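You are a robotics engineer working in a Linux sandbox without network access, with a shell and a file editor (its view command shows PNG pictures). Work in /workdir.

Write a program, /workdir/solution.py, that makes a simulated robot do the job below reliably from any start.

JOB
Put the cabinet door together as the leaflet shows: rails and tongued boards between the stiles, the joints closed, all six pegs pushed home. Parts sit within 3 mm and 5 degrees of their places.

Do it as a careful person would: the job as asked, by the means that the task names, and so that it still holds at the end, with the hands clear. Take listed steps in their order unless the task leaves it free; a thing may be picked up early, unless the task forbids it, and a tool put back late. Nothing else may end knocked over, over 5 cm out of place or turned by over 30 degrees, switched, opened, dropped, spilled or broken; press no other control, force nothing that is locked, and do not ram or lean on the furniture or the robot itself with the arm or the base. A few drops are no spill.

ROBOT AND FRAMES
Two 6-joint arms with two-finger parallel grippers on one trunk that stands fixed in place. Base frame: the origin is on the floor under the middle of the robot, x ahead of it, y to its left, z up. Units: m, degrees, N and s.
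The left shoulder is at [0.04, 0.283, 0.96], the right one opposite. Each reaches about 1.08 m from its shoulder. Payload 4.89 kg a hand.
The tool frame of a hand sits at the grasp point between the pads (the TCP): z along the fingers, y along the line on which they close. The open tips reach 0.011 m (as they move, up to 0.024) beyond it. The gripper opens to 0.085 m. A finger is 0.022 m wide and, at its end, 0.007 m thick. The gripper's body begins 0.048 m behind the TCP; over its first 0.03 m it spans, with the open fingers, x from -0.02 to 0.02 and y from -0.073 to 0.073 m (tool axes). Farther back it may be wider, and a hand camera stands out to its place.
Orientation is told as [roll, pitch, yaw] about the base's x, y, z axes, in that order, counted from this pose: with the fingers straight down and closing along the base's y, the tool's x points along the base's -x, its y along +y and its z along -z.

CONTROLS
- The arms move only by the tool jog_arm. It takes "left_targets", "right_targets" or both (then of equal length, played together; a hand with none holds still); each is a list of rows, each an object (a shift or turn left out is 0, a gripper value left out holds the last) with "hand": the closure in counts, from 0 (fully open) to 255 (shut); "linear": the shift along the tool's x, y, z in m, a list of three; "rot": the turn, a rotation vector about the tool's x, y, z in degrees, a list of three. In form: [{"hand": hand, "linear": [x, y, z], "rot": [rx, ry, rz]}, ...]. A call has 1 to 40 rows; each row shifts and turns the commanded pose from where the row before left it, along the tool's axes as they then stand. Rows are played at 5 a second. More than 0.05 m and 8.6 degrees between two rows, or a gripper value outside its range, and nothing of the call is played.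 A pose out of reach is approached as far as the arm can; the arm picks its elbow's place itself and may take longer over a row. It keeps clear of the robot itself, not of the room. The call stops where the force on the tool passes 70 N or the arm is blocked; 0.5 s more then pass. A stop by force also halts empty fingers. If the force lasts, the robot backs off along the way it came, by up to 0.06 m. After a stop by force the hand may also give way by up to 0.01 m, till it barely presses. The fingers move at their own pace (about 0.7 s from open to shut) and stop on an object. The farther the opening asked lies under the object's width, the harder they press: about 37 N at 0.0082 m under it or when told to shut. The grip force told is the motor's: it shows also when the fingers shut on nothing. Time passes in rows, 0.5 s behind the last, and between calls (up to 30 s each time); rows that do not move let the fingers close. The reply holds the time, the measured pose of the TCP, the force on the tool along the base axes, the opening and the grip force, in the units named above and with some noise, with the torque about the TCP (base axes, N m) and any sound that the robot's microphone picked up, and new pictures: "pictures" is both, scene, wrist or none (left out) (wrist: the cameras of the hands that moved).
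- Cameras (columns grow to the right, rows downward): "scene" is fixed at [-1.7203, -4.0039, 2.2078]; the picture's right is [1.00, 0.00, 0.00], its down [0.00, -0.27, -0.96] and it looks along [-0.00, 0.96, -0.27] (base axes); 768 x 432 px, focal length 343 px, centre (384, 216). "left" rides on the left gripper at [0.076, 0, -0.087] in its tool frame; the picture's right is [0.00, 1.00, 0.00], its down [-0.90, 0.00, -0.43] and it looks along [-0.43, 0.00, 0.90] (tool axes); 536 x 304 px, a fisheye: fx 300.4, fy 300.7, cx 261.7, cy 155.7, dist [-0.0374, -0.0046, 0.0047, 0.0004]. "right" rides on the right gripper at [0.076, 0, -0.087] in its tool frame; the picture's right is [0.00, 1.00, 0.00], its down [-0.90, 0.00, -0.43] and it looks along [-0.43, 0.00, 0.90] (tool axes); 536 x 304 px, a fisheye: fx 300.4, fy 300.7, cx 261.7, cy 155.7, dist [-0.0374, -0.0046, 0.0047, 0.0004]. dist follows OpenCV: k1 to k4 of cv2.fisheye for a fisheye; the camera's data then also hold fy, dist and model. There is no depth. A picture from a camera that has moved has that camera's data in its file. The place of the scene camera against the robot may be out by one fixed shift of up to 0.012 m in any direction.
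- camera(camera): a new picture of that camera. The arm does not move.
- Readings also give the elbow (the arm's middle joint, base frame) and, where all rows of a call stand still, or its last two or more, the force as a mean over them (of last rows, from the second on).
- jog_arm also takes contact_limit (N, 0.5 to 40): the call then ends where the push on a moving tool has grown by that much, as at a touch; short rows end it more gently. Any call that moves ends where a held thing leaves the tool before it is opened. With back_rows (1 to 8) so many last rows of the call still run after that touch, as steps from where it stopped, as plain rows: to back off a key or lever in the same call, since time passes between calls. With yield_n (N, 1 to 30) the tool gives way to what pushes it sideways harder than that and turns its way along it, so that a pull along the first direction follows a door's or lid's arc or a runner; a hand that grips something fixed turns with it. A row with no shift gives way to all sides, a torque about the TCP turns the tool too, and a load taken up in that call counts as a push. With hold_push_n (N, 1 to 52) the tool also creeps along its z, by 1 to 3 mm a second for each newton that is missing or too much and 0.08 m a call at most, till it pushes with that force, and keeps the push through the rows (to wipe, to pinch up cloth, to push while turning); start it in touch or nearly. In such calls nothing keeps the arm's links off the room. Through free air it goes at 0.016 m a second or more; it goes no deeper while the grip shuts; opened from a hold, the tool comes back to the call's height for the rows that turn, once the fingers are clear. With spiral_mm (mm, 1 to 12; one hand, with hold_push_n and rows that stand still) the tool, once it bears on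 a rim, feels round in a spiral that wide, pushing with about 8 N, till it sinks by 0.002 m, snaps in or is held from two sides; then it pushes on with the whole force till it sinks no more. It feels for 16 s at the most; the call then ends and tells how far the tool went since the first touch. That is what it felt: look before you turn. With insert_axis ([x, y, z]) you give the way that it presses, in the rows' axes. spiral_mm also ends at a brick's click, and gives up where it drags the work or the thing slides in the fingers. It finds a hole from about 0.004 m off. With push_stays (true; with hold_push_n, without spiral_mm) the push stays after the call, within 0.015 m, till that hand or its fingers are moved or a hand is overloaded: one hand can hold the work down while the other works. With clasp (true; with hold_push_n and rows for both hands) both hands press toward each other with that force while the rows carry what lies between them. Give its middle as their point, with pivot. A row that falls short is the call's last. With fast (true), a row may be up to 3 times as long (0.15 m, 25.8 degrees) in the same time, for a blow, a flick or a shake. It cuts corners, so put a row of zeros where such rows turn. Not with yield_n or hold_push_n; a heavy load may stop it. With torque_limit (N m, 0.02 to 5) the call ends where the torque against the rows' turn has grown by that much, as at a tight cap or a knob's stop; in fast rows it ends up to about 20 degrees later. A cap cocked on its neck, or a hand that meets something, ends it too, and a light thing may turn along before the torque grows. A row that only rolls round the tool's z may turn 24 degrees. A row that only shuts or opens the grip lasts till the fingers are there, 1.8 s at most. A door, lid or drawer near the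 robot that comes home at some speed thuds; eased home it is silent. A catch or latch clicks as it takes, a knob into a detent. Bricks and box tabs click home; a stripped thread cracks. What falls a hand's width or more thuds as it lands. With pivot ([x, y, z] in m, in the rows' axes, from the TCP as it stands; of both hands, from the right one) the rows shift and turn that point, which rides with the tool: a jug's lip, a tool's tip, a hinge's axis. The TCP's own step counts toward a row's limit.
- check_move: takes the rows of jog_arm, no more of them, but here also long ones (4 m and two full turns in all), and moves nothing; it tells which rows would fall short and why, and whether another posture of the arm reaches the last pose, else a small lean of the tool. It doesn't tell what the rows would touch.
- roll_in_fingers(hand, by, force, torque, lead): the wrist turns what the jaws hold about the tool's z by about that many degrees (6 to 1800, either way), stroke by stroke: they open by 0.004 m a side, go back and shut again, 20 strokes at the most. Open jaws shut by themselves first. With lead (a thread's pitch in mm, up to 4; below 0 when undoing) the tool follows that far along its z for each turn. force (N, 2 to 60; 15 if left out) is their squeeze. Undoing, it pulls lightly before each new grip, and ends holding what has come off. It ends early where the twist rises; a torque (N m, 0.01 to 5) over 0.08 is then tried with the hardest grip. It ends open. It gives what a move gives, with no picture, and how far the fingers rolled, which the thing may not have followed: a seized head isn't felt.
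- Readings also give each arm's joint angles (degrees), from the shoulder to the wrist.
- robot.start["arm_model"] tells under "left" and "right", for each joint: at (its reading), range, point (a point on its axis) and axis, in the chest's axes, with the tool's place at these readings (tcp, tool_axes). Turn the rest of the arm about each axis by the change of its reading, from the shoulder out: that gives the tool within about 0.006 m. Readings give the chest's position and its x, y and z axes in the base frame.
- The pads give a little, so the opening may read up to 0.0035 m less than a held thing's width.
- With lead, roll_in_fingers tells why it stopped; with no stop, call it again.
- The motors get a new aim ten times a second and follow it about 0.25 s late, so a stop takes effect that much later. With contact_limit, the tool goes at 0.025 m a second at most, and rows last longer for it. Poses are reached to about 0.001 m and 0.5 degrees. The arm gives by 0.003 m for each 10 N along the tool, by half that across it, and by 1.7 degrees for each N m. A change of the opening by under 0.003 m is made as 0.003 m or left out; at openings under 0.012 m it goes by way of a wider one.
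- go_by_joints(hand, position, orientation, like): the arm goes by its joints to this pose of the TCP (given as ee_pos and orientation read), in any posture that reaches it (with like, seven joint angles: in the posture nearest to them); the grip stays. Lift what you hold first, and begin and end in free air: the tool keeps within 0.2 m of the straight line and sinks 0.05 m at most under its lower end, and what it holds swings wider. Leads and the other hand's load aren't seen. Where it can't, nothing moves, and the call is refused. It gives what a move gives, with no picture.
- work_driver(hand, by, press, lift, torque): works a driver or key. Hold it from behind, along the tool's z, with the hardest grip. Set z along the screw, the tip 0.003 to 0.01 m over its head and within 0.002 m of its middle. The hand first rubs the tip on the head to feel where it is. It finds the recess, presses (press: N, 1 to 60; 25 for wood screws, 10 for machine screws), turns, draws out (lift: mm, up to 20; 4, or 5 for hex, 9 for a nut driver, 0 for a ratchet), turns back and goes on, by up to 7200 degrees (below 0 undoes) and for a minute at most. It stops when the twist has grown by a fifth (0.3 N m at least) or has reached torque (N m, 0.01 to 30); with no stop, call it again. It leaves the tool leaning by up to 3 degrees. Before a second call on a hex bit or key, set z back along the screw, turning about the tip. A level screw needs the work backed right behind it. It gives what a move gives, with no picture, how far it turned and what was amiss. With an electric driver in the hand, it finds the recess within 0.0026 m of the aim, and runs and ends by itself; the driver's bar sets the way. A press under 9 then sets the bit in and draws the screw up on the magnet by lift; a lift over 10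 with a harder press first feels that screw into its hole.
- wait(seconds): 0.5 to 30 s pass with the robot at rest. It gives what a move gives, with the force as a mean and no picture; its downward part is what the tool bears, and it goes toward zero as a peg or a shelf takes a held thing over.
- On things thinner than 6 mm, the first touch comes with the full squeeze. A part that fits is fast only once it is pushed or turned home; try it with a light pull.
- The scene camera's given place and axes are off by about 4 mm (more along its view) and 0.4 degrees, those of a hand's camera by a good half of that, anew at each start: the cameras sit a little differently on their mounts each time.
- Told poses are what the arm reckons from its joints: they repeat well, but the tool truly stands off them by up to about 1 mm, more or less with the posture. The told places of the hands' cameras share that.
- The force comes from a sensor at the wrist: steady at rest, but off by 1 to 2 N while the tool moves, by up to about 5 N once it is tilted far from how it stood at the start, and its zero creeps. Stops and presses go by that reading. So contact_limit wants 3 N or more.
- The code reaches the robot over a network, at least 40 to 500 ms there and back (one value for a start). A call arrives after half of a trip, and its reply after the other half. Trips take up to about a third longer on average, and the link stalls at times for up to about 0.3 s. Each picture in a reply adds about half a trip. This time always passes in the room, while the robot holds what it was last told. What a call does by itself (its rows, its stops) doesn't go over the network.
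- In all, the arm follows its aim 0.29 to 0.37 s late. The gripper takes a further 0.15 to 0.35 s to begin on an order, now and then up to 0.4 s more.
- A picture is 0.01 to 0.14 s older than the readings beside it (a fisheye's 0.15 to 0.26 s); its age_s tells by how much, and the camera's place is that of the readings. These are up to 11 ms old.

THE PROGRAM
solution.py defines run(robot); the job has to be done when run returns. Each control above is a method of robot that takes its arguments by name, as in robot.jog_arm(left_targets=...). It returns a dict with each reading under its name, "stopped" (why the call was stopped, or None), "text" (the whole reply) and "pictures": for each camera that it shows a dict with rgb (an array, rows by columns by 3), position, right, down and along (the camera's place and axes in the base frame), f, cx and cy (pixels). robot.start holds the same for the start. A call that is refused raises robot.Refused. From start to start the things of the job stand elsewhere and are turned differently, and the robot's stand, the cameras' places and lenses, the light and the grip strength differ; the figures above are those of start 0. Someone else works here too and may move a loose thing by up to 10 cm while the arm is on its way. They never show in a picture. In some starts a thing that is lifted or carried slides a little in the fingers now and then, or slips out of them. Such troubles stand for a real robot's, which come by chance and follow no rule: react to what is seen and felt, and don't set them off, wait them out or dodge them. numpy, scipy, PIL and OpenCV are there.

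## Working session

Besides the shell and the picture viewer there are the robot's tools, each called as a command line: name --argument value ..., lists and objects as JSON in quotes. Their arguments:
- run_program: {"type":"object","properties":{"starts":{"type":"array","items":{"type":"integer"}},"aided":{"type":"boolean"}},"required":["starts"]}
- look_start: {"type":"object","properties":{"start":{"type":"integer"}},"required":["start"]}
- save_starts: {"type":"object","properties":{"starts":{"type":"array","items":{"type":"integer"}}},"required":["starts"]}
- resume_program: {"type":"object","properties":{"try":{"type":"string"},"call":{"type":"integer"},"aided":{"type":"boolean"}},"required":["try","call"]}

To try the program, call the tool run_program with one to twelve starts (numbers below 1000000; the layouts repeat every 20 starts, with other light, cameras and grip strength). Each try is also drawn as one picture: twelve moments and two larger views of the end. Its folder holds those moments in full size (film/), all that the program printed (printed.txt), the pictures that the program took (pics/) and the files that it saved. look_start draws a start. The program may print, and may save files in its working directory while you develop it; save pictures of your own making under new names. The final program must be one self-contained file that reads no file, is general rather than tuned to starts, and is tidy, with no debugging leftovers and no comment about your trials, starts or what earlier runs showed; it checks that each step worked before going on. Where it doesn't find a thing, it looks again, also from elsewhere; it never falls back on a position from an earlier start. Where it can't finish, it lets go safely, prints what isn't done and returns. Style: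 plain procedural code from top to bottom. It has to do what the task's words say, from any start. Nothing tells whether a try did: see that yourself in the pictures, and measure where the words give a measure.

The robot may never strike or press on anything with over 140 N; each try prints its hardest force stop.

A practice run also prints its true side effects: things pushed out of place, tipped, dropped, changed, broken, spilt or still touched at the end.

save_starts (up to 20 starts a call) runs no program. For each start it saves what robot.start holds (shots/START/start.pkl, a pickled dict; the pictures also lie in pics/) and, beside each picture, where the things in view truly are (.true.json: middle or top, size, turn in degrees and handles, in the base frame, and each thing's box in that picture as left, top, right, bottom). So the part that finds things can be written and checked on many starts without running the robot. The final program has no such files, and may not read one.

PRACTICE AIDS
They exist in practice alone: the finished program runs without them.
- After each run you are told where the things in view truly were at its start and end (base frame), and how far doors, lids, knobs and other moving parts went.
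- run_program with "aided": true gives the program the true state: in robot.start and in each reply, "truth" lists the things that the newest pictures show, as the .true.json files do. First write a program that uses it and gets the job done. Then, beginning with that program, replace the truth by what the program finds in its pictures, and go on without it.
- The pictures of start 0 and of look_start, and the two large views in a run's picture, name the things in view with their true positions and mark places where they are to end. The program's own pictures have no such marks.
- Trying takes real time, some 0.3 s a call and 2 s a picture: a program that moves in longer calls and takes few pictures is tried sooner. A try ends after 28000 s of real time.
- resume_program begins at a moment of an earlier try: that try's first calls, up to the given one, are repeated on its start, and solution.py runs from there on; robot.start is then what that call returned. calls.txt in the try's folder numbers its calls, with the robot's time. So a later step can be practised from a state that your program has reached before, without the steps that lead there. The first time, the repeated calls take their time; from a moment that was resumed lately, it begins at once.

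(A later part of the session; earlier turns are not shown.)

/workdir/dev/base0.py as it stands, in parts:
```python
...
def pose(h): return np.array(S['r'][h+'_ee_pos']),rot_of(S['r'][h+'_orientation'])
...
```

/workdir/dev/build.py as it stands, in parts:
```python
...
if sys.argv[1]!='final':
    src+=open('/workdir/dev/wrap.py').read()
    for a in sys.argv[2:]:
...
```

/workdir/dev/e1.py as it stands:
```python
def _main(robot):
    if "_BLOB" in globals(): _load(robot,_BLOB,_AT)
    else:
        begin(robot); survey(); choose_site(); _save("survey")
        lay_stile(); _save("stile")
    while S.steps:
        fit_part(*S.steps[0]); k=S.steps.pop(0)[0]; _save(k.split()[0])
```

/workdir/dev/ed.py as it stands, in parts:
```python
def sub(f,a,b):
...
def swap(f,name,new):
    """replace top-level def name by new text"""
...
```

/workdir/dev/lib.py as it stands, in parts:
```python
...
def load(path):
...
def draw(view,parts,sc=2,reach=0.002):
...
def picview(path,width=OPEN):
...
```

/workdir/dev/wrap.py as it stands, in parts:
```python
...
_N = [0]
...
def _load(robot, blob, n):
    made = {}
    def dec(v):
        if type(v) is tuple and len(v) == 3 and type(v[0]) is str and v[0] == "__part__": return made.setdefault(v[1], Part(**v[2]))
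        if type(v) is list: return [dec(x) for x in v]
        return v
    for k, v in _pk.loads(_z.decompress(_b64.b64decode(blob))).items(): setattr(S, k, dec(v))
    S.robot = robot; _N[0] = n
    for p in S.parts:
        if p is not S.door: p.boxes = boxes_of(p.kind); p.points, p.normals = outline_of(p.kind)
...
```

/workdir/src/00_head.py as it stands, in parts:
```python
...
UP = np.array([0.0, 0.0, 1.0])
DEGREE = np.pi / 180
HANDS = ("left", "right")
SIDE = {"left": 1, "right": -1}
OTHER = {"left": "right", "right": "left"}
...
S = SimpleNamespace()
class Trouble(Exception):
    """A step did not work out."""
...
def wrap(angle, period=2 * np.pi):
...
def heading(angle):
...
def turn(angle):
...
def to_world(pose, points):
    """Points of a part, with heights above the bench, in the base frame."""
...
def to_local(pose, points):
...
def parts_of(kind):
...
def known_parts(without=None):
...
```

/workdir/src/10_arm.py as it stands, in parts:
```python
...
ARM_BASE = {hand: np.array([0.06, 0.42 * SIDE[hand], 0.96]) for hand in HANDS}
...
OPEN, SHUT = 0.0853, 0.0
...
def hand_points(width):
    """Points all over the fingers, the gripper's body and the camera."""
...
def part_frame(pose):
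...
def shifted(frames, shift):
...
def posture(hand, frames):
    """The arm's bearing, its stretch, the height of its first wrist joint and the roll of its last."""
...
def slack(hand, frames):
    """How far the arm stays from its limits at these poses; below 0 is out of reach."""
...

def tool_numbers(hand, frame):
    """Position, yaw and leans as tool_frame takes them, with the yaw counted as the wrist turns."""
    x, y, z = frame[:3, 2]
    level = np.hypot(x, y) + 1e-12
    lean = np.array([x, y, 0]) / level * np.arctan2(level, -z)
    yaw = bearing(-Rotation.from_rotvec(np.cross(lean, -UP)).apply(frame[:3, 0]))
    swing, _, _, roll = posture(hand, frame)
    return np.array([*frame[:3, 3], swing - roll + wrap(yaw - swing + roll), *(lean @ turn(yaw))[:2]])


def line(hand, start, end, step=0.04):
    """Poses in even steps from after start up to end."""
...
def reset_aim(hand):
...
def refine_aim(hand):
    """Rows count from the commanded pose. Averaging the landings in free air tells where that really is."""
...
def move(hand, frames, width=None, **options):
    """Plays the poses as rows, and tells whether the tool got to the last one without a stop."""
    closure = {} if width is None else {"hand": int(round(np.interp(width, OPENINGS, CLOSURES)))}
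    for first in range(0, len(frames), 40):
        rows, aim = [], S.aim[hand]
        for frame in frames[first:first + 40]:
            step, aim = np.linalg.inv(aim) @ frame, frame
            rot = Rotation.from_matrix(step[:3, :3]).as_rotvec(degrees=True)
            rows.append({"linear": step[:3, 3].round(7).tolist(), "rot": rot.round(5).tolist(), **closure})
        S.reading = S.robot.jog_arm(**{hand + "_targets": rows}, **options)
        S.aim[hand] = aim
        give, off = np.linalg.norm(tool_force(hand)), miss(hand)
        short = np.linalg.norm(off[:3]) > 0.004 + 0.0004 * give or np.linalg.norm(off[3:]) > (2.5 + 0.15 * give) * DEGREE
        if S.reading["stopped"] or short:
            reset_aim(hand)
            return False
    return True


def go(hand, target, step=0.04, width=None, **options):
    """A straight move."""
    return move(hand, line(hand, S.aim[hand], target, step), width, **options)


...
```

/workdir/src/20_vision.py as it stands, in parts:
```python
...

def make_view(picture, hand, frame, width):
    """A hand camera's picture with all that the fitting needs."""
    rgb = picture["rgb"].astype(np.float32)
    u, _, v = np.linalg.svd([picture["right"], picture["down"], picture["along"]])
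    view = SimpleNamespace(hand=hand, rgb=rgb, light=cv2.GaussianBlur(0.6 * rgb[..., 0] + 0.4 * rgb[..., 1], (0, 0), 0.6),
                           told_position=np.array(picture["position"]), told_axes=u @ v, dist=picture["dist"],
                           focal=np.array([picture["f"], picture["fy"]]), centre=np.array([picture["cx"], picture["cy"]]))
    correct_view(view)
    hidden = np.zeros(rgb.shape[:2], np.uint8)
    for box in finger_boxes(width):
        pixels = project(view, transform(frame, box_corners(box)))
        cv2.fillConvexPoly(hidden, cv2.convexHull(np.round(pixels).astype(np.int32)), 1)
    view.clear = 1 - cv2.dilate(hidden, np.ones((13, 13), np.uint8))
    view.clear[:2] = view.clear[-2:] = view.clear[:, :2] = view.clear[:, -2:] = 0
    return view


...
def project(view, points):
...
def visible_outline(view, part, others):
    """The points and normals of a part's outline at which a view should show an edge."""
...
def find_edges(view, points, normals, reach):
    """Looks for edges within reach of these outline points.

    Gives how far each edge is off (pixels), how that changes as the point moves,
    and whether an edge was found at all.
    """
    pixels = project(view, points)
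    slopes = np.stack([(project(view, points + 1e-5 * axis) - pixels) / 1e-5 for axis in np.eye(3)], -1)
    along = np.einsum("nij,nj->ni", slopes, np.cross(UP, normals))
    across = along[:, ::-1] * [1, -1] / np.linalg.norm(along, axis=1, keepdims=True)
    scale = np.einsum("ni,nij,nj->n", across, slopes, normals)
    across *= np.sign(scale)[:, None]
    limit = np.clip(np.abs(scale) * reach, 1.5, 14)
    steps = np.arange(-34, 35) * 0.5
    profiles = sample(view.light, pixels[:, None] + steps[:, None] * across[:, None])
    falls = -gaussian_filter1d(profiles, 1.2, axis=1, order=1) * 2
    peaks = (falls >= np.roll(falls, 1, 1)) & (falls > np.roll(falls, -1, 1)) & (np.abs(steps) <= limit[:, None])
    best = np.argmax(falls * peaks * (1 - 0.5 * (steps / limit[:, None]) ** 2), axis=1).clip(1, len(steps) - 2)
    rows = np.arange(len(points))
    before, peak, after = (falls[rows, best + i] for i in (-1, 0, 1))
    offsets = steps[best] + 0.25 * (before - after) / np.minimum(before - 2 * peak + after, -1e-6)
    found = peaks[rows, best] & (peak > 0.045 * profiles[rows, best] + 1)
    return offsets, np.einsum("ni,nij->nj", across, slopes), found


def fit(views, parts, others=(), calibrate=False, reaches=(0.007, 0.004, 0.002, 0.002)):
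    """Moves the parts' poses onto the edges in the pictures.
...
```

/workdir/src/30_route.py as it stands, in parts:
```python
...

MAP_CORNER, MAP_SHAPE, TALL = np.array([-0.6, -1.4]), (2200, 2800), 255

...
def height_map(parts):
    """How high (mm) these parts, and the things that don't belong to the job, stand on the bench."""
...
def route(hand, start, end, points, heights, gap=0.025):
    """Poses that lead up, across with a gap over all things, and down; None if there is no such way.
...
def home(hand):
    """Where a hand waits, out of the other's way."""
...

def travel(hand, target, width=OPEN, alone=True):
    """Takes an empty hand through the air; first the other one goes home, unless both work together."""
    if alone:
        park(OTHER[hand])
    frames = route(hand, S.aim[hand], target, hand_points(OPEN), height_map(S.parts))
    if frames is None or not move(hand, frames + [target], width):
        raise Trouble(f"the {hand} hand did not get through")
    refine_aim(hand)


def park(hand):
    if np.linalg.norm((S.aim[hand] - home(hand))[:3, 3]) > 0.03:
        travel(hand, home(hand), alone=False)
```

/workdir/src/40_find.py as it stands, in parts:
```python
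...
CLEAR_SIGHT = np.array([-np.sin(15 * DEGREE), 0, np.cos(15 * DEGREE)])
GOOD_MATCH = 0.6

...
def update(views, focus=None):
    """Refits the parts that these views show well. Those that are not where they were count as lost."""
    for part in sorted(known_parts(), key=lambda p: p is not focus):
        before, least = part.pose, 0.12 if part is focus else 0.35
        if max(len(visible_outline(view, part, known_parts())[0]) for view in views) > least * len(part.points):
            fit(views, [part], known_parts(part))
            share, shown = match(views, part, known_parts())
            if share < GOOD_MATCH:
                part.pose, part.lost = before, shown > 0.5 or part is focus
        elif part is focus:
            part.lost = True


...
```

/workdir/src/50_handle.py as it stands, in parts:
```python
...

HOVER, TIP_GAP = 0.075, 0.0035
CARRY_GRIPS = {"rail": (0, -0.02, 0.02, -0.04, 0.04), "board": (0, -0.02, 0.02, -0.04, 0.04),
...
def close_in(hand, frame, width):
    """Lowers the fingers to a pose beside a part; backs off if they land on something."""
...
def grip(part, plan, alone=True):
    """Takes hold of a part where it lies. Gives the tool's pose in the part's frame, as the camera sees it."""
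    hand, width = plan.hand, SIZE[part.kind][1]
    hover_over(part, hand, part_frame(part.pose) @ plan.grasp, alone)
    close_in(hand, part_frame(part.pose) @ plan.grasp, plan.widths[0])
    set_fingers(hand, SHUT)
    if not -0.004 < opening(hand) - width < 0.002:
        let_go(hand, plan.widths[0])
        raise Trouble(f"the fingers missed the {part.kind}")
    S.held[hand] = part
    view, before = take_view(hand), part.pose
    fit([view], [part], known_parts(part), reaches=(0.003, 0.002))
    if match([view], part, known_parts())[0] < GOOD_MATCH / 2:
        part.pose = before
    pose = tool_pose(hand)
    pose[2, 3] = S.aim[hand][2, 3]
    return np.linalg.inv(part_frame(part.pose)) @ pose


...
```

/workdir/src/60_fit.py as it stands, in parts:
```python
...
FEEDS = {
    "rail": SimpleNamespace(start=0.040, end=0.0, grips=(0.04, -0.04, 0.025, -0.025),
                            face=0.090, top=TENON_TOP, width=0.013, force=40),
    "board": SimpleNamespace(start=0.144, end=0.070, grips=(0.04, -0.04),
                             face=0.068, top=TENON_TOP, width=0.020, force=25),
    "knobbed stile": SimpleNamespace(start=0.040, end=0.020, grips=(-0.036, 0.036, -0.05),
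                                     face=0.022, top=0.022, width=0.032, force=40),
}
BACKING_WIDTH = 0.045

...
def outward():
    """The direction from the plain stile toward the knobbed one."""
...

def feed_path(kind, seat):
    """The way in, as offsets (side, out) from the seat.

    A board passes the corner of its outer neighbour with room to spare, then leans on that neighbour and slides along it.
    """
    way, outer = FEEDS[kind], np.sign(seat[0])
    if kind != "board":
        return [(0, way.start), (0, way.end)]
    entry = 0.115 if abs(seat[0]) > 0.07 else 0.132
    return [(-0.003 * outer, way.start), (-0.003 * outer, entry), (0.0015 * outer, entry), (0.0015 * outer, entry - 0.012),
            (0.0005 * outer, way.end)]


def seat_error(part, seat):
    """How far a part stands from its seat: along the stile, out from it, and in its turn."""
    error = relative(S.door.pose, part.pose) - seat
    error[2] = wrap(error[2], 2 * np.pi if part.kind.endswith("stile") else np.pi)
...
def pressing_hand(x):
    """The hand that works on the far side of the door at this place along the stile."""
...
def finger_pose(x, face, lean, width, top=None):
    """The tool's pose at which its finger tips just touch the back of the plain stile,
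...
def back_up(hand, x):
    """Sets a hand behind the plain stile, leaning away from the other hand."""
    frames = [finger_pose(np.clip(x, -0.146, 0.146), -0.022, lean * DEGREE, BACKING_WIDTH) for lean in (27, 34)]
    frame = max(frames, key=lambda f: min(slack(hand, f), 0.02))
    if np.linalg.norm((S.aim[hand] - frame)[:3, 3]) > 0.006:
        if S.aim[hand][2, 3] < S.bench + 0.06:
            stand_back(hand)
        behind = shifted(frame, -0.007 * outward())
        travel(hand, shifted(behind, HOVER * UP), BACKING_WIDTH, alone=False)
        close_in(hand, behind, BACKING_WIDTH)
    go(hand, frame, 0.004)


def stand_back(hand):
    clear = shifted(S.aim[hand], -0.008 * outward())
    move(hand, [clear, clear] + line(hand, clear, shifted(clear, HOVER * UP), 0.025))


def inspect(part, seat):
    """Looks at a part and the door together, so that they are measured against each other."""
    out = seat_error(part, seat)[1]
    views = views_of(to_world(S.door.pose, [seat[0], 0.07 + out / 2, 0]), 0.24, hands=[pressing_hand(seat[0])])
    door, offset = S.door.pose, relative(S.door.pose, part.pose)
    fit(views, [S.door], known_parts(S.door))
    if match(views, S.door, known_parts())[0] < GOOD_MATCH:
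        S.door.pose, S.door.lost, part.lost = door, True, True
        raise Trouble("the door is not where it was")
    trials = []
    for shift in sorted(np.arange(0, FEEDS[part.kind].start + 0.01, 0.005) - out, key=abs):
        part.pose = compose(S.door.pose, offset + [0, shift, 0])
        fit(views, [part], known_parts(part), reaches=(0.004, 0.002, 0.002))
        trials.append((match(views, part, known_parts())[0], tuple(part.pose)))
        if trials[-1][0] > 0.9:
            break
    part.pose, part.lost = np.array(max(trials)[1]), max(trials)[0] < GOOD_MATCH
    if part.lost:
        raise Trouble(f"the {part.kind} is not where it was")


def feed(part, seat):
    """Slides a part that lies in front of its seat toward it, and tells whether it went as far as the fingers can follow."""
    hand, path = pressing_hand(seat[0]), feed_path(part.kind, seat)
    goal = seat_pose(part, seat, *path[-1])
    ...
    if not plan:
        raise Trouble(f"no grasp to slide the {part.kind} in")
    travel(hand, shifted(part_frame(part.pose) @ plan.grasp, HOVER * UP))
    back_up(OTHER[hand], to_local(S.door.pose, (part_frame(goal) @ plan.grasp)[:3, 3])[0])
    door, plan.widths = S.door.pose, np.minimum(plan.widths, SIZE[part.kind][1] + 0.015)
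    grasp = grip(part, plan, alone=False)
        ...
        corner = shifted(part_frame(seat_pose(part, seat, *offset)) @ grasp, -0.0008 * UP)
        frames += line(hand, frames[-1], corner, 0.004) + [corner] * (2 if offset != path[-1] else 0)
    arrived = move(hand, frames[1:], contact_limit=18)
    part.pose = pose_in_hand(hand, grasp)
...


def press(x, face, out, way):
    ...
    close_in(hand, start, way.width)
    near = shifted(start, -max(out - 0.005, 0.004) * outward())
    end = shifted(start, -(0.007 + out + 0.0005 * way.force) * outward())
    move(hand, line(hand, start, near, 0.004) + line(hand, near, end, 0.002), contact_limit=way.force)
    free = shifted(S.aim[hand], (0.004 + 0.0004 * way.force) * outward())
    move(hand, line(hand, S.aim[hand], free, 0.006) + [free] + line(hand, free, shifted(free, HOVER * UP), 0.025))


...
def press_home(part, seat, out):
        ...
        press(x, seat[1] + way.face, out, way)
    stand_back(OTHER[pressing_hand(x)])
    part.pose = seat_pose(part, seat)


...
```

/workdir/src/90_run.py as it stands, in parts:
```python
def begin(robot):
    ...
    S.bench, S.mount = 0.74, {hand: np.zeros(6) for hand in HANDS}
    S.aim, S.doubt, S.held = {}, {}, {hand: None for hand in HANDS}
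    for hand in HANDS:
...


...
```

```bash
cd /workdir; python - <<'EOF'
exec(open('dev/ed.py').read())
f='src/10_arm.py'
sub(f,'''def tool_numbers(''','''def arm_balls(hand, frame):
    """Balls (x, y, z, radius) that fill an arm whose tool is at this pose."""
    swing, stretch, height, _ = posture(hand, frame)
    base, inward, (x, _, z, tcp) = ARM_BASE[hand], -SIDE[hand] * heading(swing + np.pi / 2), frame[:3].T
    rise = np.arcsin(np.clip((height - base[2]) / stretch, -1, 1))
    bend = np.arccos(np.clip((0.425 ** 2 + stretch ** 2 - 0.392 ** 2) / (2 * 0.425 * stretch), -1, 1))
    wrist, elbow = (base + length * (np.cos(angle) * heading(swing) + np.sin(angle) * UP)
                    for length, angle in ((stretch, rise), (0.425, rise + bend)))
    links = [(base + 0.138 * inward, elbow + 0.138 * inward, 0.088), (elbow + 0.138 * inward, elbow, 0.07),
             (elbow, wrist, 0.06), (wrist, wrist + 0.134 * inward, 0.055), (wrist + 0.134 * inward, tcp - 0.242 * z, 0.06),
             (tcp - 0.242 * z, tcp - 0.05 * z, 0.058), (tcp - 0.1 * z, tcp - 0.1 * z + 0.076 * x, 0.028)]
    return np.concatenate([np.linspace([*a, radius], [*b, radius], 10) for a, b, radius in links])


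def arm_gap(hand, frames, other_frames):
    """The least room between the two arms, each at any of its poses."""
    a, b = (np.concatenate([arm_balls(h, frame) for frame in poses]) for h, poses in ((hand, frames), (OTHER[hand], other_frames)))
    return (np.linalg.norm(a[:, None, :3] - b[:, :3], axis=-1) - a[:, None, 3] - b[:, 3]).min()


def tool_numbers(''')
f='src/30_route.py'
swap(f,'travel','''
def travel(hand, target, width=OPEN, alone=True):
    """Takes an empty hand through the air. The other one goes home first, unless both work together and have room."""
    stand_back(hand)
    frames = route(hand, S.aim[hand], target, hand_points(OPEN), height_map(S.parts))
    if frames is None:
        raise Trouble(f"there is no way for the {hand} hand")
    if alone or arm_gap(hand, frames, [S.aim[OTHER[hand]]]) < min(arm_gap(hand, [S.aim[hand]], [S.aim[OTHER[hand]]]), 0.003):
        park(OTHER[hand])
    if not move(hand, frames + [target], width):
        raise Trouble(f"the {hand} hand did not get through")
    refine_aim(hand)
''')
swap(f,'park','''
def stand_back(hand):
    """Takes a hand off the door, if it stands behind it."""
    if S.backing == hand:
        S.backing, clear = None, shifted(S.aim[hand], -0.008 * outward())
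        move(hand, [clear, clear] + line(hand, clear, shifted(clear, HOVER * UP), 0.025))


def park(hand):
    if np.linalg.norm((S.aim[hand] - home(hand))[:3, 3]) > 0.03:
        stand_back(hand)
        frames = route(hand, S.aim[hand], home(hand), hand_points(OPEN), height_map(S.parts))
        if frames is None or not move(hand, frames, OPEN):
            raise Trouble(f"the {hand} hand did not get home")
        refine_aim(hand)
''')
sub(f,'''MAP_CORNER, MAP_SHAPE, TALL =''','''HOVER = 0.075
MAP_CORNER, MAP_SHAPE, TALL =''')
sub('src/50_handle.py',"HOVER, TIP_GAP = 0.075, 0.0035","TIP_GAP = 0.0035")
sub('src/90_run.py',"S.aim, S.doubt, S.held = {}, {}, {hand: None for hand in HANDS}","S.aim, S.doubt, S.held, S.backing = {}, {}, {hand: None for hand in HANDS}, None")
sub('dev/wrap.py',"    S.robot = robot; _N[0] = n\n","    S.robot = robot; _N[0] = n; S.backing = getattr(S, 'backing', None)\n")
f='src/60_fit.py'
swap(f,'stand_back','')
sub(f,"BACKING_WIDTH = 0.045","BACKING_WIDTH = 0.07")
swap(f,'back_up','''
def backing_pose(hand, x, lead, play, busy):
    """Where a hand can stand behind the plain stile, at most play away from x, while the other works at the busy poses."""
    busy, best = [*busy, *shifted(busy, HOVER * UP)], (-np.inf,)
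    for shift, lean in itertools.product(np.arange(0, play + 0.001, 0.015) * SIDE[hand], (27, 34, 20, 12, 41)):
        frame = finger_pose(np.clip(x - shift, -0.132, 0.132), lead - 0.022, lean * DEGREE, BACKING_WIDTH)
        frames = np.array([frame, shifted(frame, HOVER * UP - 0.008 * outward())])
        room = min(arm_gap(hand, frames, busy), slack(hand, frames).min(), 0.012)
        if room > best[0]:
            best = room, frame
    return best[1]


def take_positions(hand, busy, width, x, lead, play):
    """Brings one hand over the first of the poses at which it is to work, and the other one behind the plain stile."""
    backer = OTHER[hand]
    frame = backing_pose(backer, x, lead, play, busy)
    if np.linalg.norm((S.aim[backer] - frame)[:3, 3]) > 0.008:
        stand_back(backer)
    travel(hand, shifted(busy[0], HOVER * UP), width, alone=False)
    if S.backing != backer:
        behind = shifted(frame, -(0.007 + lead) * outward())
        travel(backer, shifted(behind, HOVER * UP), BACKING_WIDTH, alone=False)
        close_in(backer, behind, BACKING_WIDTH)
    S.backing = backer
    go(backer, frame, 0.004)
''')
sub(f,'''    travel(hand, shifted(part_frame(part.pose) @ plan.grasp, HOVER * UP))
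    back_up(OTHER[hand], to_local(S.door.pose, (part_frame(goal) @ plan.grasp)[:3, 3])[0])
''','''    busy = [part_frame(pose) @ plan.grasp for pose in (part.pose, goal)]
    take_positions(hand, busy, OPEN, to_local(S.door.pose, busy[1][:3, 3])[0], -0.0005, FEEDS[part.kind].play)
''')
sub(f,'''    if S.aim[hand][2, 3] < S.bench + 0.06:
        stand_back(hand)
    if to_local(S.door.pose, S.aim[OTHER[hand]][:3, 3])[1] > 0 or to_local(S.door.pose, S.aim[hand][:3, 3])[1] < 0.06:
        park(hand)
    back_up(OTHER[hand], x)
    travel(hand, shifted(start, HOVER * UP), way.width, alone=False)
    close_in(hand, start, way.width)
    near = shifted(start, -max(out - 0.005, 0.004) * outward())
''','''    near = shifted(start, -max(out - 0.005, 0.004) * outward())
    take_positions(hand, [start, shifted(start, -(0.007 + out) * outward())], way.width, x, 0.002, way.play)
    close_in(hand, start, way.width)
''')
sub(f,"    stand_back(OTHER[pressing_hand(x)])\n","")
sub(f,"width=0.013, force=40)","width=0.013, force=40, play=0.03)")
sub(f,"width=0.020, force=25)","width=0.020, force=25, play=0.09)")
sub(f,"width=0.032, force=40)","width=0.032, force=40, play=0.03)")
EOF
python dev/build.py dev dev/e1.py runs/014_start1/state_0178_rail.bin
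```

```text
1495 lines
```

resume_program --try "014_start1" --call 178 --aided true

```text
start 1: the program ran to its end; ended at 832 s after 150 calls; force stops 0; side effects: cdoor hinge stile is still touched; picture: runs/017_start1/film.png
truly, at the start (base frame, m): plain door stile middle [0.877, -0.043, 0.751], turned 119.0 degrees; knobbed door stile middle [0.685, -0.029, 0.764], turned -83.0 degrees; door rail middle [0.878, 0.207, 0.751], turned -103.0 degrees; door rail middle [0.929, 0.312, 0.751], turned -91.0 degrees; door rail middle [0.93, 0.392, 0.751], turned -83.0 degrees; tongued board middle [0.709, -0.27, 0.749], turned -91.0 degrees; tongued board middle [0.747, -0.396, 0.749], turned -69.0 degrees; tongued board middle [0.895, -0.263, 0.749], turned -96.0 degrees; tongued board middle [0.957, -0.389, 0.749], turned -61.0 degrees; door peg middle [0.701, 0.434, 0.768], turned -93.0 degrees; door peg middle [0.699, 0.396, 0.768], turned -93.0 degrees; door peg middle [0.697, 0.358, 0.768], turned -93.0 degrees; door peg middle [0.695, 0.32, 0.768], turned -93.0 degrees; door peg middle [0.693, 0.282, 0.768], turned -93.0 degrees; door peg middle [0.691, 0.244, 0.768], turned -93.0 degrees; peg block middle [0.696, 0.339, 0.75], turned -93.0 degrees
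truly, at the end (base frame, m): plain door stile middle [0.642, -0.02, 0.751], turned 88.0 degrees; knobbed door stile middle [0.799, -0.489, 0.764], turned -180.0 degrees; door rail middle [0.729, 0.125, 0.751], turned -92.0 degrees; door rail middle [0.724, -0.022, 0.751], turned -91.0 degrees; door rail middle [0.72, -0.171, 0.751], turned -92.0 degrees; tongued board middle [0.723, -0.07, 0.749], turned -91.0 degrees; tongued board middle [0.727, 0.077, 0.749], turned -92.0 degrees; tongued board middle [0.721, -0.122, 0.749], turned -92.0 degrees; tongued board middle [0.869, 0.016, 0.749], turned -92.0 degrees; door peg middle [0.699, 0.396, 0.768], turned -93.0 degrees; door peg middle [0.697, 0.358, 0.768], turned -93.0 degrees; door peg middle [0.695, 0.32, 0.768], turned -93.0 degrees; door peg middle [0.693, 0.282, 0.768], turned -93.0 degrees; door peg middle [0.691, 0.244, 0.768], turned -93.0 degrees; leaflet middle [1.182, 0.021, 0.873], turned -83.0 degrees; peg block middle [0.696, 0.339, 0.75], turned -93.0 degrees
rd":
       ~~~~^^^^^^^^^^^^
  File "solution.py", line 1294, in feed
    grasp = grip(part, plan, alone=False)
  File "solution.py", line 1481, in grip
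    g = _grip0(part, plan, alone)
  File "solution.py", line 1009, in grip
    hover_over(part, hand, part_frame(part.pose) @ plan.grasp, alone)
    ~~~~~~~~~~^^^^^^^^^^^^^^^^^^^^^^^^^^^^^^^^^^^^^^^^^^^^^^^^^^^^^^^
  File "solution.py", line 985, in hover_over
    view = look_here(hand, part)
  File "solution.py", line 857, in look_here
    raise Trouble(f"the {part.kind} is not where it was")
<run_path>.Trouble: the board is not where it was

calls 328 real 333
```

```bash
cd /workdir; python dev/lg.py runs/017_start1 190 330 | cut -c1-200; ls runs/017_start1 runs/017_start1/pics | tail -8
```

```text
     seat_error fit_part board 0.1 side -2.7 out 144.9 turn -0.24
197 t=497 fit_part>feed>take_positions L 2  [0.6082 -0.0903 0.7613] [-0.2 -11.8 -0.1] F [-1.0 0.2 0.8] w 0.0698  
204 t=516 fit_part>feed R 32 {cl18} [0.8373 -0.1213 0.764] [-0.1 -0.2 -0.7] F [0.9 0.2 2.5] w 0.0511  
212 t=534 fit_part>press_home>press>take_positions L 3  [0.6093 -0.1199 0.7611] [-0.2 -11.8 -0.1] F [-1.5 0.4 -0.1] w 0.0698  
215 t=546 fit_part>press_home>press R 30 {cl25} [0.7998 -0.1203 0.7698] [0.0 -1.1 -0.4] F [20.8 -1.1 -0.3] w 0.0205 ('oF' [-17.7 1.2 2.8]) 
218 t=555 inspect>views_of>travel>park L 16  [0.4808 0.3714 0.9993] [-0.1 0.1 0.3] F [0.4 0.2 -0.3] w 0.085  
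     seat_error fit_part board 0.1 side -0.6 out -0.2 turn 0.11
== saved board 220
     seat_error fit_part board 0.048 side 201.9 out -19.9 turn -1.26
     seat_error fit_part board 0.048 side -3.5 out 143.9 turn -0.14
239 t=601 fit_part>feed>take_positions L 2  [0.6098 -0.0685 0.7608] [-0.1 -11.8 0.1] F [0.2 0.3 0.2] w 0.0698  
     match update board [0.8718 -0.0639 179.9296] 0.60 0.68 (0.8 1.1 -0.1)
246 t=618 fit_part>feed R 31 {cl18} [0.8793 -0.0701 0.766] [-0.1 -8.2 0.2] F [-1.9 -0.3 1.5] w 0.0511  ["stopped in row 23 (right hand): LIMIT
250 t=628 inspect>views_of>travel>park L 15  [0.483 0.3727 0.9999] [0.1 0.5 -0.5] F [0.1 0.2 -0.6] w 0.0853  
     seat_error fit_part board 0.048 side -1.7 out 118.7 turn 0.87
257 t=645 fit_part>press_home>press>take_positions L 3  [0.6004 -0.0537 0.7629] [-0.3 -40.4 -0.7] F [0.6 0.5 1.1] w 0.0698  
260 t=660 fit_part>press_home>press R 40 {cl25} [0.7946 -0.0718 0.7707] [0.3 -16.9 -0.9] F [16.2 -0.6 0.4] w 0.0205 ('oF' [-15.9 0.4 3.3]) 
261 t=662 fit_part>press_home>press R 2 {cl25} [0.7911 -0.0718 0.7706] [0.3 -17.0 -0.9] F [17.9 -0.8 0.0] w 0.0205 ('oF' [-16.1 0.5 3.3]) 
262 t=664 fit_part>press_home>press R 7  [0.7993 -0.071 0.7886] [0.2 -16.0 -0.8] F [-1.2 0.2 -0.3] w 0.0205  ['stopped in row 5 (left hand): the held thing left the tool; the commanded pose is now the
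264 t=670 inspect>views_of>travel>park L 14  [0.482 0.3732 1.0] [-0.3 0.6 0.2] F [0.8 0.4 -0.3] w 0.0853  
     seat_error fit_part board 0.048 side 0.0 out -0.1 turn 0.92
== saved board 266
     seat_error fit_part board -0.1 side 473.2 out 30.3 turn 22.36
     match update board [0.9578 -0.3886 28.8804] 0.83 0.69 (0.9 -0.0 -0.1)
279 t=705 inspect>views_of>travel>park R 18  [0.4795 -0.3694 0.9999] [0.0 0.0 0.1] F [-0.8 0.5 -0.4] w 0.0853  
     seat_error fit_part board -0.1 side 4.2 out 143.9 turn -0.12
286 t=724 fit_part>feed>take_positions R 2  [0.6074 0.0805 0.7619] [0.2 -11.9 -1.2] F [-1.6 -0.3 -0.1] w 0.0698  
     match update board [0.8698 0.0716 -1.3267] 0.60 0.68 (0.8 0.6 -0.3)
293 t=743 fit_part>feed L 31 {cl18} [0.8334 0.0759 0.7658] [-0.3 -7.8 -0.9] F [1.8 1.2 3.0] w 0.0511  
297 t=750 fit_part>press_home>press>take_positions R 1  [0.6086 0.0797 0.7623] [0.2 -11.8 -1.2] F [-3.3 1.0 -0.1] w 0.0698  
300 t=763 fit_part>press_home>press L 30 {cl25} [0.7992 0.0776 0.7713] [-0.1 -1.0 -0.9] F [21.9 1.2 0.8] w 0.0202 ('oF' [-18.4 -1.0 2.5]) 
303 t=772 inspect>views_of>travel>park R 15  [0.4797 -0.3686 1.0] [-0.1 0.1 0.2] F [-0.5 0.4 -0.6] w 0.0853  
     seat_error fit_part board -0.1 side 0.4 out -0.2 turn -0.16
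== saved board 305
     seat_error fit_part board -0.048 side 406.6 out 243.7 turn 30.61
306 t=778 grip>hover_over>travel>park L 12  [0.4805 0.3718 1.0008] [-0.2 0.1 0.1] F [0.6 0.6 0.2] w 0.0853  
319 t=810 inspect>views_of>travel>park R 17  [0.4797 -0.3696 0.9999] [0.0 -0.2 0.5] F [-0.9 0.3 -0.9] w 0.0853  
     seat_error fit_part board -0.048 side 4.3 out 143.7 turn 0.25
326 t=829 fit_part>feed>take_positions R 2  [0.6061 0.0281 0.7633] [0.1 -19.8 -1.6] F [-2.6 0.3 0.3] w 0.0706  
     match update board [0.8695 0.0168 -1.5797] 0.56 0.68 (0.5 0.8 0.4)
  !! TROUBLE grip>grip>hover_over>look_here the board is not where it was
       ~~~~^^^^^^^^^^^^
363_right.json
363_right.png
369_right.json
369_right.png
373_left.json
373_left.png
380_left.json
380_left.png
```

```bash
cd /workdir; grep "^262" runs/017_start1/log.txt | cut -c130-; cat > /tmp/a.py <<'EOF'
exec(open('/workdir/dev/lib.py').read())
load('/workdir/runs/017_start1/state_0305_board.bin')
v=picview('/workdir/runs/017_start1/pics/380_left')
b=parts_of('board')[0]; b.pose=np.array([0.8695,0.0168,np.radians(-1.58)])
pts,nr=visible_outline(v,b,S.parts); off,sl,f=find_edges(v,pts,nr,0.002); m=np.abs((nr@turn(b.pose[2]))[:,0])>.7
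print(off[m].round(1),f[m]*1)
im=draw(v,S.parts,2)[:420]
v=picview('/workdir/runs/017_start1/pics/373_left')
raw=cv2.resize(v.rgb[::-1,::-1,::-1].astype(np.uint8)[:,130:470],None,fx=1072/340,fy=1072/340,interpolation=cv2.INTER_CUBIC)[150:]
cv2.imwrite('/tmp/o.png',np.vstack([im,raw]))
EOF
python /tmp/a.py
```

```text
ow 5 (left hand): the held thing left the tool; the commanded pose is now the measured one']
[  0.    0.2   0.2   0.1   0.2   0.1   0.1   0.1   0.    0.   -0.   -0.2  -0.6  -0.5  -0.1  -0.3  -0.4  -0.6  -0.6  -0.9  -1.7 -16.3 -16.   -0.2   0. ] [1 1 1 1 1 1 1 1 1 1 1 1 1 0 0 0 0 0 0 0 0 0 0 0 0]
```

View /tmp/o.png

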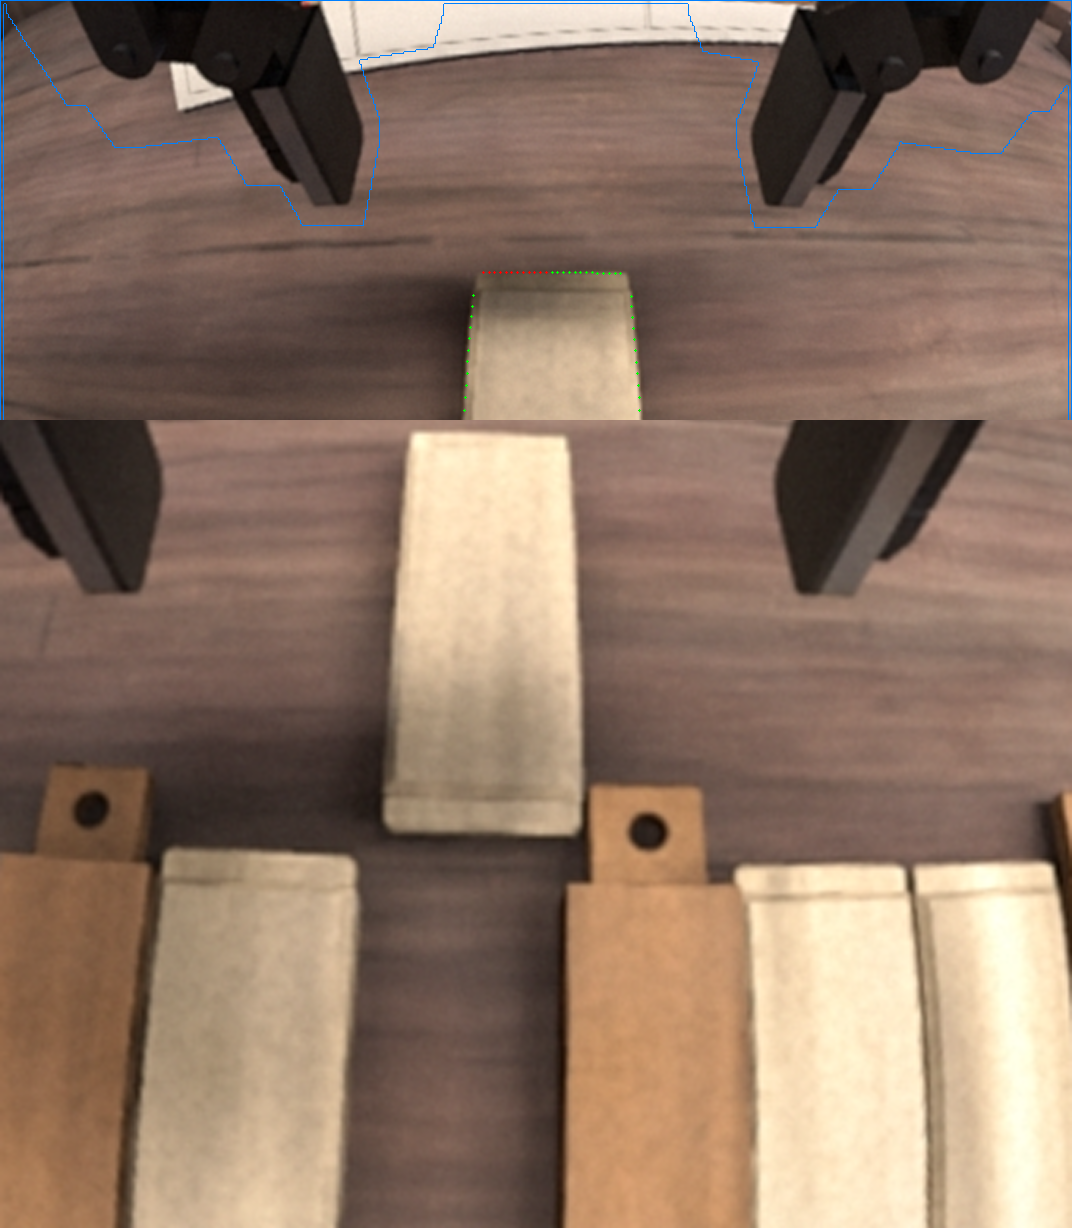

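```bash
cd /workdir; python - <<'EOF'
exec(open('dev/ed.py').read())
f='src/20_vision.py'
sub(f,"light=cv2.GaussianBlur(0.6 * rgb[..., 0] + 0.4 * rgb[..., 1], (0, 0), 0.6),","light=cv2.GaussianBlur(np.maximum(rgb @ WOOD_LIGHT, 0), (0, 0), 0.6),")
sub(f,"def make_view(","WOOD_LIGHT = np.float32([0.35, 0.85, -0.2])\n\n\ndef make_view(")
sub(f,"peak > 0.045 * profiles","peak > 0.038 * profiles")
f='src/40_find.py'
sub(f,"GOOD_MATCH = 0.6","GOOD_MATCH, FAIR_MATCH = 0.6, 0.42")
sub(f,"            if share < GOOD_MATCH:","            if share < FAIR_MATCH:")
sub('src/50_handle.py',"< GOOD_MATCH / 2:","< FAIR_MATCH:")
f='src/60_fit.py'
sub(f,"known_parts())[0] < GOOD_MATCH:","known_parts())[0] < FAIR_MATCH:")
sub(f,"max(trials)[0] < GOOD_MATCH","max(trials)[0] < FAIR_MATCH")
sub(f,"trials[-1][0] > 0.9:","trials[-1][0] > 0.75:")
swap(f,'feed_path','''
def feed_path(kind, seat):
    """The way in, as offsets (side, out) from the seat.

    The outer board of a bay passes the rail's corner with room to spare, then slides along the rail.
    The inner one nudges it aside and is wiggled into the gap that is left.
    """
    way = FEEDS[kind]
    if kind != "board":
        return [(0, way.start), (0, way.end)]
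    if abs(seat[0]) > 0.07:
        path = [(-3, 144), (-3, 114), (2, 112), (1.5, 70)]
    else:
        path = [(-3, 144), (-3, 132), (2, 131), (0.5, 130), (0.5, 122), *zip([-1.5, 2.5] * 3, range(119, 101, -3)), (0.5, 70)]
    return [(np.sign(seat[0]) * side / 1000, out / 1000) for side, out in path]
''')
sub(f,"line(hand, frames[-1], corner, 0.004) + [corner] * (2 if offset != path[-1] else 0)","line(hand, frames[-1], corner, 0.005) + [corner]")
sub(f,"move(hand, frames[1:], contact_limit=18)","move(hand, frames[1:-1], contact_limit=18)")
f='src/10_arm.py'
sub(f,'''        S.aim[hand] = aim
        give,''','''        S.aim[hand] = aim
        if "left the tool" in (S.reading["stopped"] or "") and not S.held[hand]:
            return resume(hand, frames[first:], width, **options)
        give,''')
sub(f,'''def go(hand''','''def resume(hand, frames, width, **options):
    """Goes on with a move that ended only because empty fingers came off something they had been touching."""
    for each in HANDS:
        reset_aim(each)
    nearest = np.argmin([np.linalg.norm((frame - S.aim[hand])[:3]) for frame in frames])
    return move(hand, line(hand, S.aim[hand], frames[nearest]) + list(frames[nearest + 1:]), width, **options)


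def go(hand''')
EOF
python dev/build.py dev dev/e1.py runs/017_start1/state_0305_board.bin; tail -1 runs/017_start1/calls.txt
```

```text
1511 lines
328 831.7 s camera
```

resume_program --try "017_start1" --call 305 --aided true

```text
start 1: the program ran to its end; ended at 962 s after 77 calls; force stops 0; side effects: none; picture: runs/018_start1/film.png
truly, at the start (base frame, m): plain door stile middle [0.877, -0.043, 0.751], turned 119.0 degrees; knobbed door stile middle [0.685, -0.029, 0.764], turned -83.0 degrees; door rail middle [0.878, 0.207, 0.751], turned -103.0 degrees; door rail middle [0.929, 0.312, 0.751], turned -91.0 degrees; door rail middle [0.93, 0.392, 0.751], turned -83.0 degrees; tongued board middle [0.709, -0.27, 0.749], turned -91.0 degrees; tongued board middle [0.747, -0.396, 0.749], turned -69.0 degrees; tongued board middle [0.895, -0.263, 0.749], turned -96.0 degrees; tongued board middle [0.957, -0.389, 0.749], turned -61.0 degrees; door peg middle [0.701, 0.434, 0.768], turned -93.0 degrees; door peg middle [0.699, 0.396, 0.768], turned -93.0 degrees; door peg middle [0.697, 0.358, 0.768], turned -93.0 degrees; door peg middle [0.695, 0.32, 0.768], turned -93.0 degrees; door peg middle [0.693, 0.282, 0.768], turned -93.0 degrees; door peg middle [0.691, 0.244, 0.768], turned -93.0 degrees; peg block middle [0.696, 0.339, 0.75], turned -93.0 degrees
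truly, at the end (base frame, m): plain door stile middle [0.629, -0.024, 0.751], turned 89.0 degrees; knobbed door stile middle [0.799, -0.489, 0.764], turned -180.0 degrees; door rail middle [0.713, 0.123, 0.751], turned -91.0 degrees; door rail middle [0.711, -0.025, 0.751], turned -91.0 degrees; door rail middle [0.709, -0.173, 0.751], turned -91.0 degrees; tongued board middle [0.71, -0.073, 0.749], turned -91.0 degrees; tongued board middle [0.712, 0.075, 0.749], turned -91.0 degrees; tongued board middle [0.709, -0.125, 0.749], turned -91.0 degrees; tongued board middle [0.828, 0.02, 0.749], turned -91.0 degrees; door peg middle [0.701, 0.434, 0.768], turned -93.0 degrees; door peg middle [0.699, 0.396, 0.768], turned -93.0 degrees; door peg middle [0.697, 0.358, 0.768], turned -93.0 degrees; door peg middle [0.695, 0.32, 0.768], turned -93.0 degrees; door peg middle [0.693, 0.282, 0.768], turned -93.0 degrees; door peg middle [0.691, 0.244, 0.768], turned -93.0 degrees; leaflet middle [1.182, 0.021, 0.873], turned -83.0 degrees
lit()[0])
    ~~~~~~~~^^^^^^^^^^^^^
  File "solution.py", line 1377, in fit_part
    inspect(part, seat)
    ~~~~~~~^^^^^^^^^^^^
  File "solution.py", line 1281, in inspect
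    views = views_of(to_world(S.door.pose, [seat[0], 0.07 + out / 2, 0]), 0.24, hands=[pressing_hand(seat[0])])
  File "solution.py", line 735, in views_of
    travel(*found)
    ~~~~~~^^^^^^^^
  File "solution.py", line 684, in travel
    park(OTHER[hand])
    ~~~~^^^^^^^^^^^^^
  File "solution.py", line 702, in park
    raise Trouble(f"the {hand} hand did not get home")
<run_path>.Trouble: the right hand did not get home

calls 382 real 166
```

```bash
cd /workdir; python dev/lg.py runs/018_start1 320 390 | cut -c1-230; grep "^382" runs/018_start1/log.txt | cut -c130-; ls runs/018_start1/pics | tail -8
```

```text
     seat_error fit_part board -0.048 side 5.0 out 144.3 turn 0.13
326 t=829 fit_part>feed>take_positions R 2  [0.6059 0.0291 0.7626] [0.1 -20.0 -1.7] F [-4.1 0.1 -0.3] w 0.0706  
     match update board [0.8702 0.0163 -1.6289] 0.68 0.68 (0.2 0.3 0.4)
333 t=847 fit_part>feed L 35 {cl18} [0.8779 0.0226 0.7667] [-0.2 -8.3 -0.5] F [2.4 1.1 1.3] w 0.0511  ["stopped in row 24 (left hand): LIMIT
337 t=857 inspect>views_of>travel>park R 14  [0.4764 -0.368 1.0007] [0.1 0.5 0.0] F [-0.3 0.0 -1.1] w 0.0853  
     seat_error fit_part board -0.048 side -1.3 out 119.2 turn 1.39
344 t=874 fit_part>press_home>press>take_positions R 3  [0.5975 -0.0003 0.7635] [0.0 -40.6 -2.0] F [-4.3 1.3 0.4] w 0.0706  
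347 t=882 fit_part>press_home>press L 40 {cl25} [0.9072 0.0225 0.7729] [-0.1 -17.5 -1.1] F [0.5 0.7 0.8] w 0.0202 ('oF' [-5.4 0.1 1.5]) ["stopped in row 8 (left hand): LIMIT
350 t=890 inspect>views_of>travel>park R 13  [0.4824 -0.3685 0.9995] [-0.1 -0.2 0.4] F [-0.7 0.0 -0.5] w 0.0853  
     match inspect board [0.7163 0.0238 -2.5323] 0.00 0.00 (1.2 -52.2 -0.5)
     match inspect board [0.7213 0.0235 -2.5323] 0.00 0.00 (6.2 -52.3 -0.5)
     match inspect board [0.7263 0.0231 -2.5925] 0.00 0.00 (11.2 -52.5 -0.6)
     match inspect board [0.7313 0.0229 -2.3943] 0.00 0.00 (16.2 -52.5 -0.4)
     match inspect board [0.7363 0.0229 -2.2188] 0.00 0.00 (21.2 -52.4 -0.2)
     match inspect board [0.7433 0.0226 -1.5962] 0.00 0.55 (28.2 -52.4 0.4)
     match inspect board [0.7486 0.0224 -1.2145] 0.00 0.57 (33.4 -52.5 0.8)
     match inspect board [0.7513 0.0221 -0.9296] 0.00 0.58 (36.2 -52.7 1.1)
     match inspect board [0.7584 0.0213 0.2462] 0.00 0.61 (43.3 -53.2 2.2)
     match inspect board [0.7616 0.021 0.6486] 0.00 0.65 (46.5 -53.4 2.6)
     match inspect board [0.7645 0.0212 0.5707] 0.00 0.65 (-68.5 0.6 -1.4)
     match inspect board [0.7713 0.0206 1.6422] 0.00 0.71 (-61.7 -0.2 -0.4)
     match inspect board [0.7759 0.0207 1.7229] 0.00 0.73 (-57.2 -0.3 -0.3)
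     match inspect board [0.7813 0.0208 1.9983] 0.00 0.75 (-51.7 -0.4 -0.0)
     match inspect board [0.7863 0.0209 2.1814] 0.00 0.76 (-46.7 -0.5 0.2)
     match inspect board [0.7928 0.0211 2.1348] 0.00 0.78 (-40.2 -0.5 0.1)
     match inspect board [0.7961 0.0212 2.1439] 0.00 0.79 (-36.9 -0.5 0.1)
     match inspect board [0.8029 0.0215 2.0589] 0.00 0.81 (-30.1 -0.4 0.1)
     match inspect board [0.8082 0.0216 2.1389] 0.00 0.84 (-24.9 -0.5 0.1)
     match inspect board [0.8115 0.0218 2.0308] 0.02 0.85 (-21.5 -0.4 0.0)
     match inspect board [0.8164 0.022 2.0385] 0.08 0.87 (-16.7 -0.4 0.0)
     match inspect board [0.8163 0.022 2.0242] 0.08 0.87 (-16.7 -0.4 0.0)
     match inspect board [0.8284 0.0224 1.9988] 0.00 0.95 (-4.6 -0.4 -0.0)
     seat_error fit_part board -0.048 side -4.0 out 117.6 turn 4.43
     seat_error fit_part board -0.048 side 3.7 out 144.1 turn -0.11
371 t=934 fit_part>feed>take_positions R 2  [0.5951 0.03 0.7622] [0.1 -19.9 -2.6] F [-1.8 -0.1 -0.4] w 0.0706  
     match update board [0.86 0.014 -2.5989] 0.72 0.68 (1.0 0.1 0.4)
378 t=952 fit_part>feed L 37 {cl18} [0.866 0.0188 0.7661] [0.2 -8.5 -0.8] F [1.2 0.2 0.8] w 0.0511 ('oF' [-4.2 0.2 -0.3]) ["stopped in row 27 (left hand): LIMIT
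382 t=962 inspect>views_of>travel>park R 14  [0.4753 -0.3673 1.0004] [0.0 0.6 0.1] F [-0.8 0.0 -1.1] w 0.0853  
  !! TROUBLE inspect>views_of>travel>park the right hand did not get home

419_left.json
419_left.png
421_left.json
421_left.png
428_left.json
428_left.png
432_left.json
432_left.png
```

```bash
cd /workdir; ls runs/018_start1/pics | grep png | tr '\n' ' '; python - <<'EOF'
from PIL import Image
import glob
fs=sorted(glob.glob('/workdir/runs/018_start1/pics/*left.png'))
ims=[Image.open(f).rotate(180).crop((130,20,410,304)).resize((560,568),Image.BICUBIC) for f in (fs[2],fs[3],fs[4],fs[-1])]
o=Image.new('RGB',(1120,1136))
for i,m in enumerate(ims): o.paste(m,(i%2*560,i//2*568))
o.save('/tmp/o.png')
EOF
```

```text
357_left.png 360_right.png 364_right.png 370_right.png 373_left.png 381_left.png 385_left.png 393_left.png 406_left.png 408_left.png 413_left.png 419_left.png 421_left.png 428_left.png 432_left.png 
```

View /tmp/o.png

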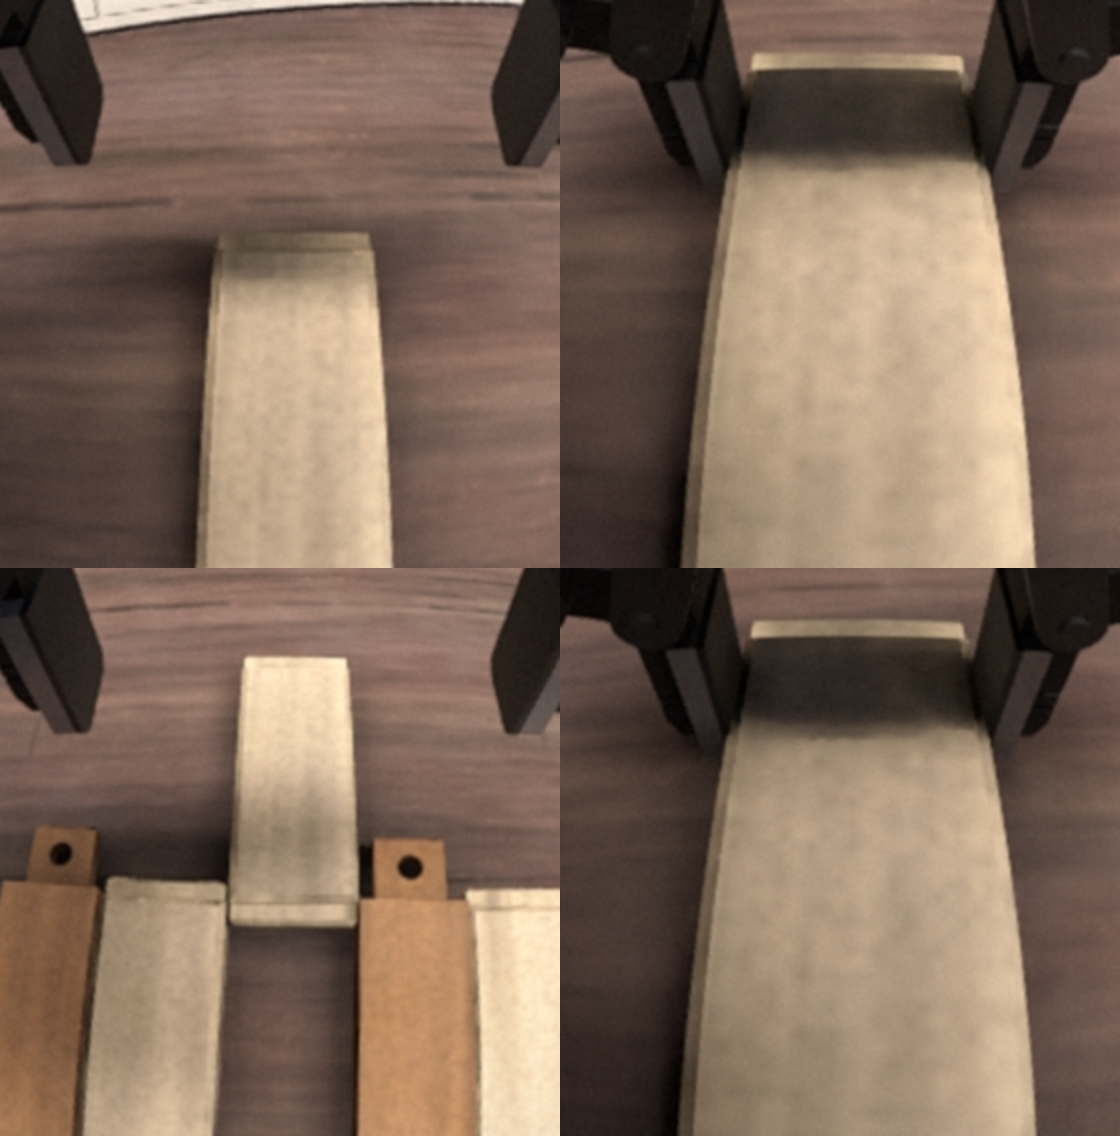

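```bash
cd /workdir; cat > /tmp/a.py <<'EOF'
exec(open('/workdir/dev/lib.py').read())
load('/workdir/runs/017_start1/state_0305_board.bin')
ims=[]
for n in ('373','393','408'):
    v=picview(f'/workdir/runs/018_start1/pics/{n}_left')
    fit([v],[S.door],[],reaches=(0.01,0.007,0.004,0.002,0.002))
    print(S.door.pose)
    xs=np.arange(-0.14,0.03,0.00016); ys=np.arange(0.172,0.11,-0.00016)
    g=to_world(S.door.pose,np.stack(np.broadcast_arrays(xs[None],ys[:,None],0.016),-1))
    u,w=np.moveaxis(project(v,g).astype(np.float32),-1,0)
    im=cv2.remap(v.rgb[...,::-1].copy(),u,w,cv2.INTER_CUBIC).clip(0,255).astype(np.uint8)
    for x in (-0.126,-0.075,-0.073,-0.022):
        c=int((x+0.14)/0.00016); im[::8,c]=(0,0,255)
    for y in (0.142,0.15):
        im[int((0.172-y)/0.00016),::8]=(0,0,255)
    ims.append(im)
cv2.imwrite('/tmp/o.png',np.vstack(ims))
EOF
python /tmp/a.py
```

```text
[ 0.643  -0.02   -1.6014]
[ 0.638  -0.0196 -1.6057]
[ 0.6322 -0.0203 -1.615 ]
```

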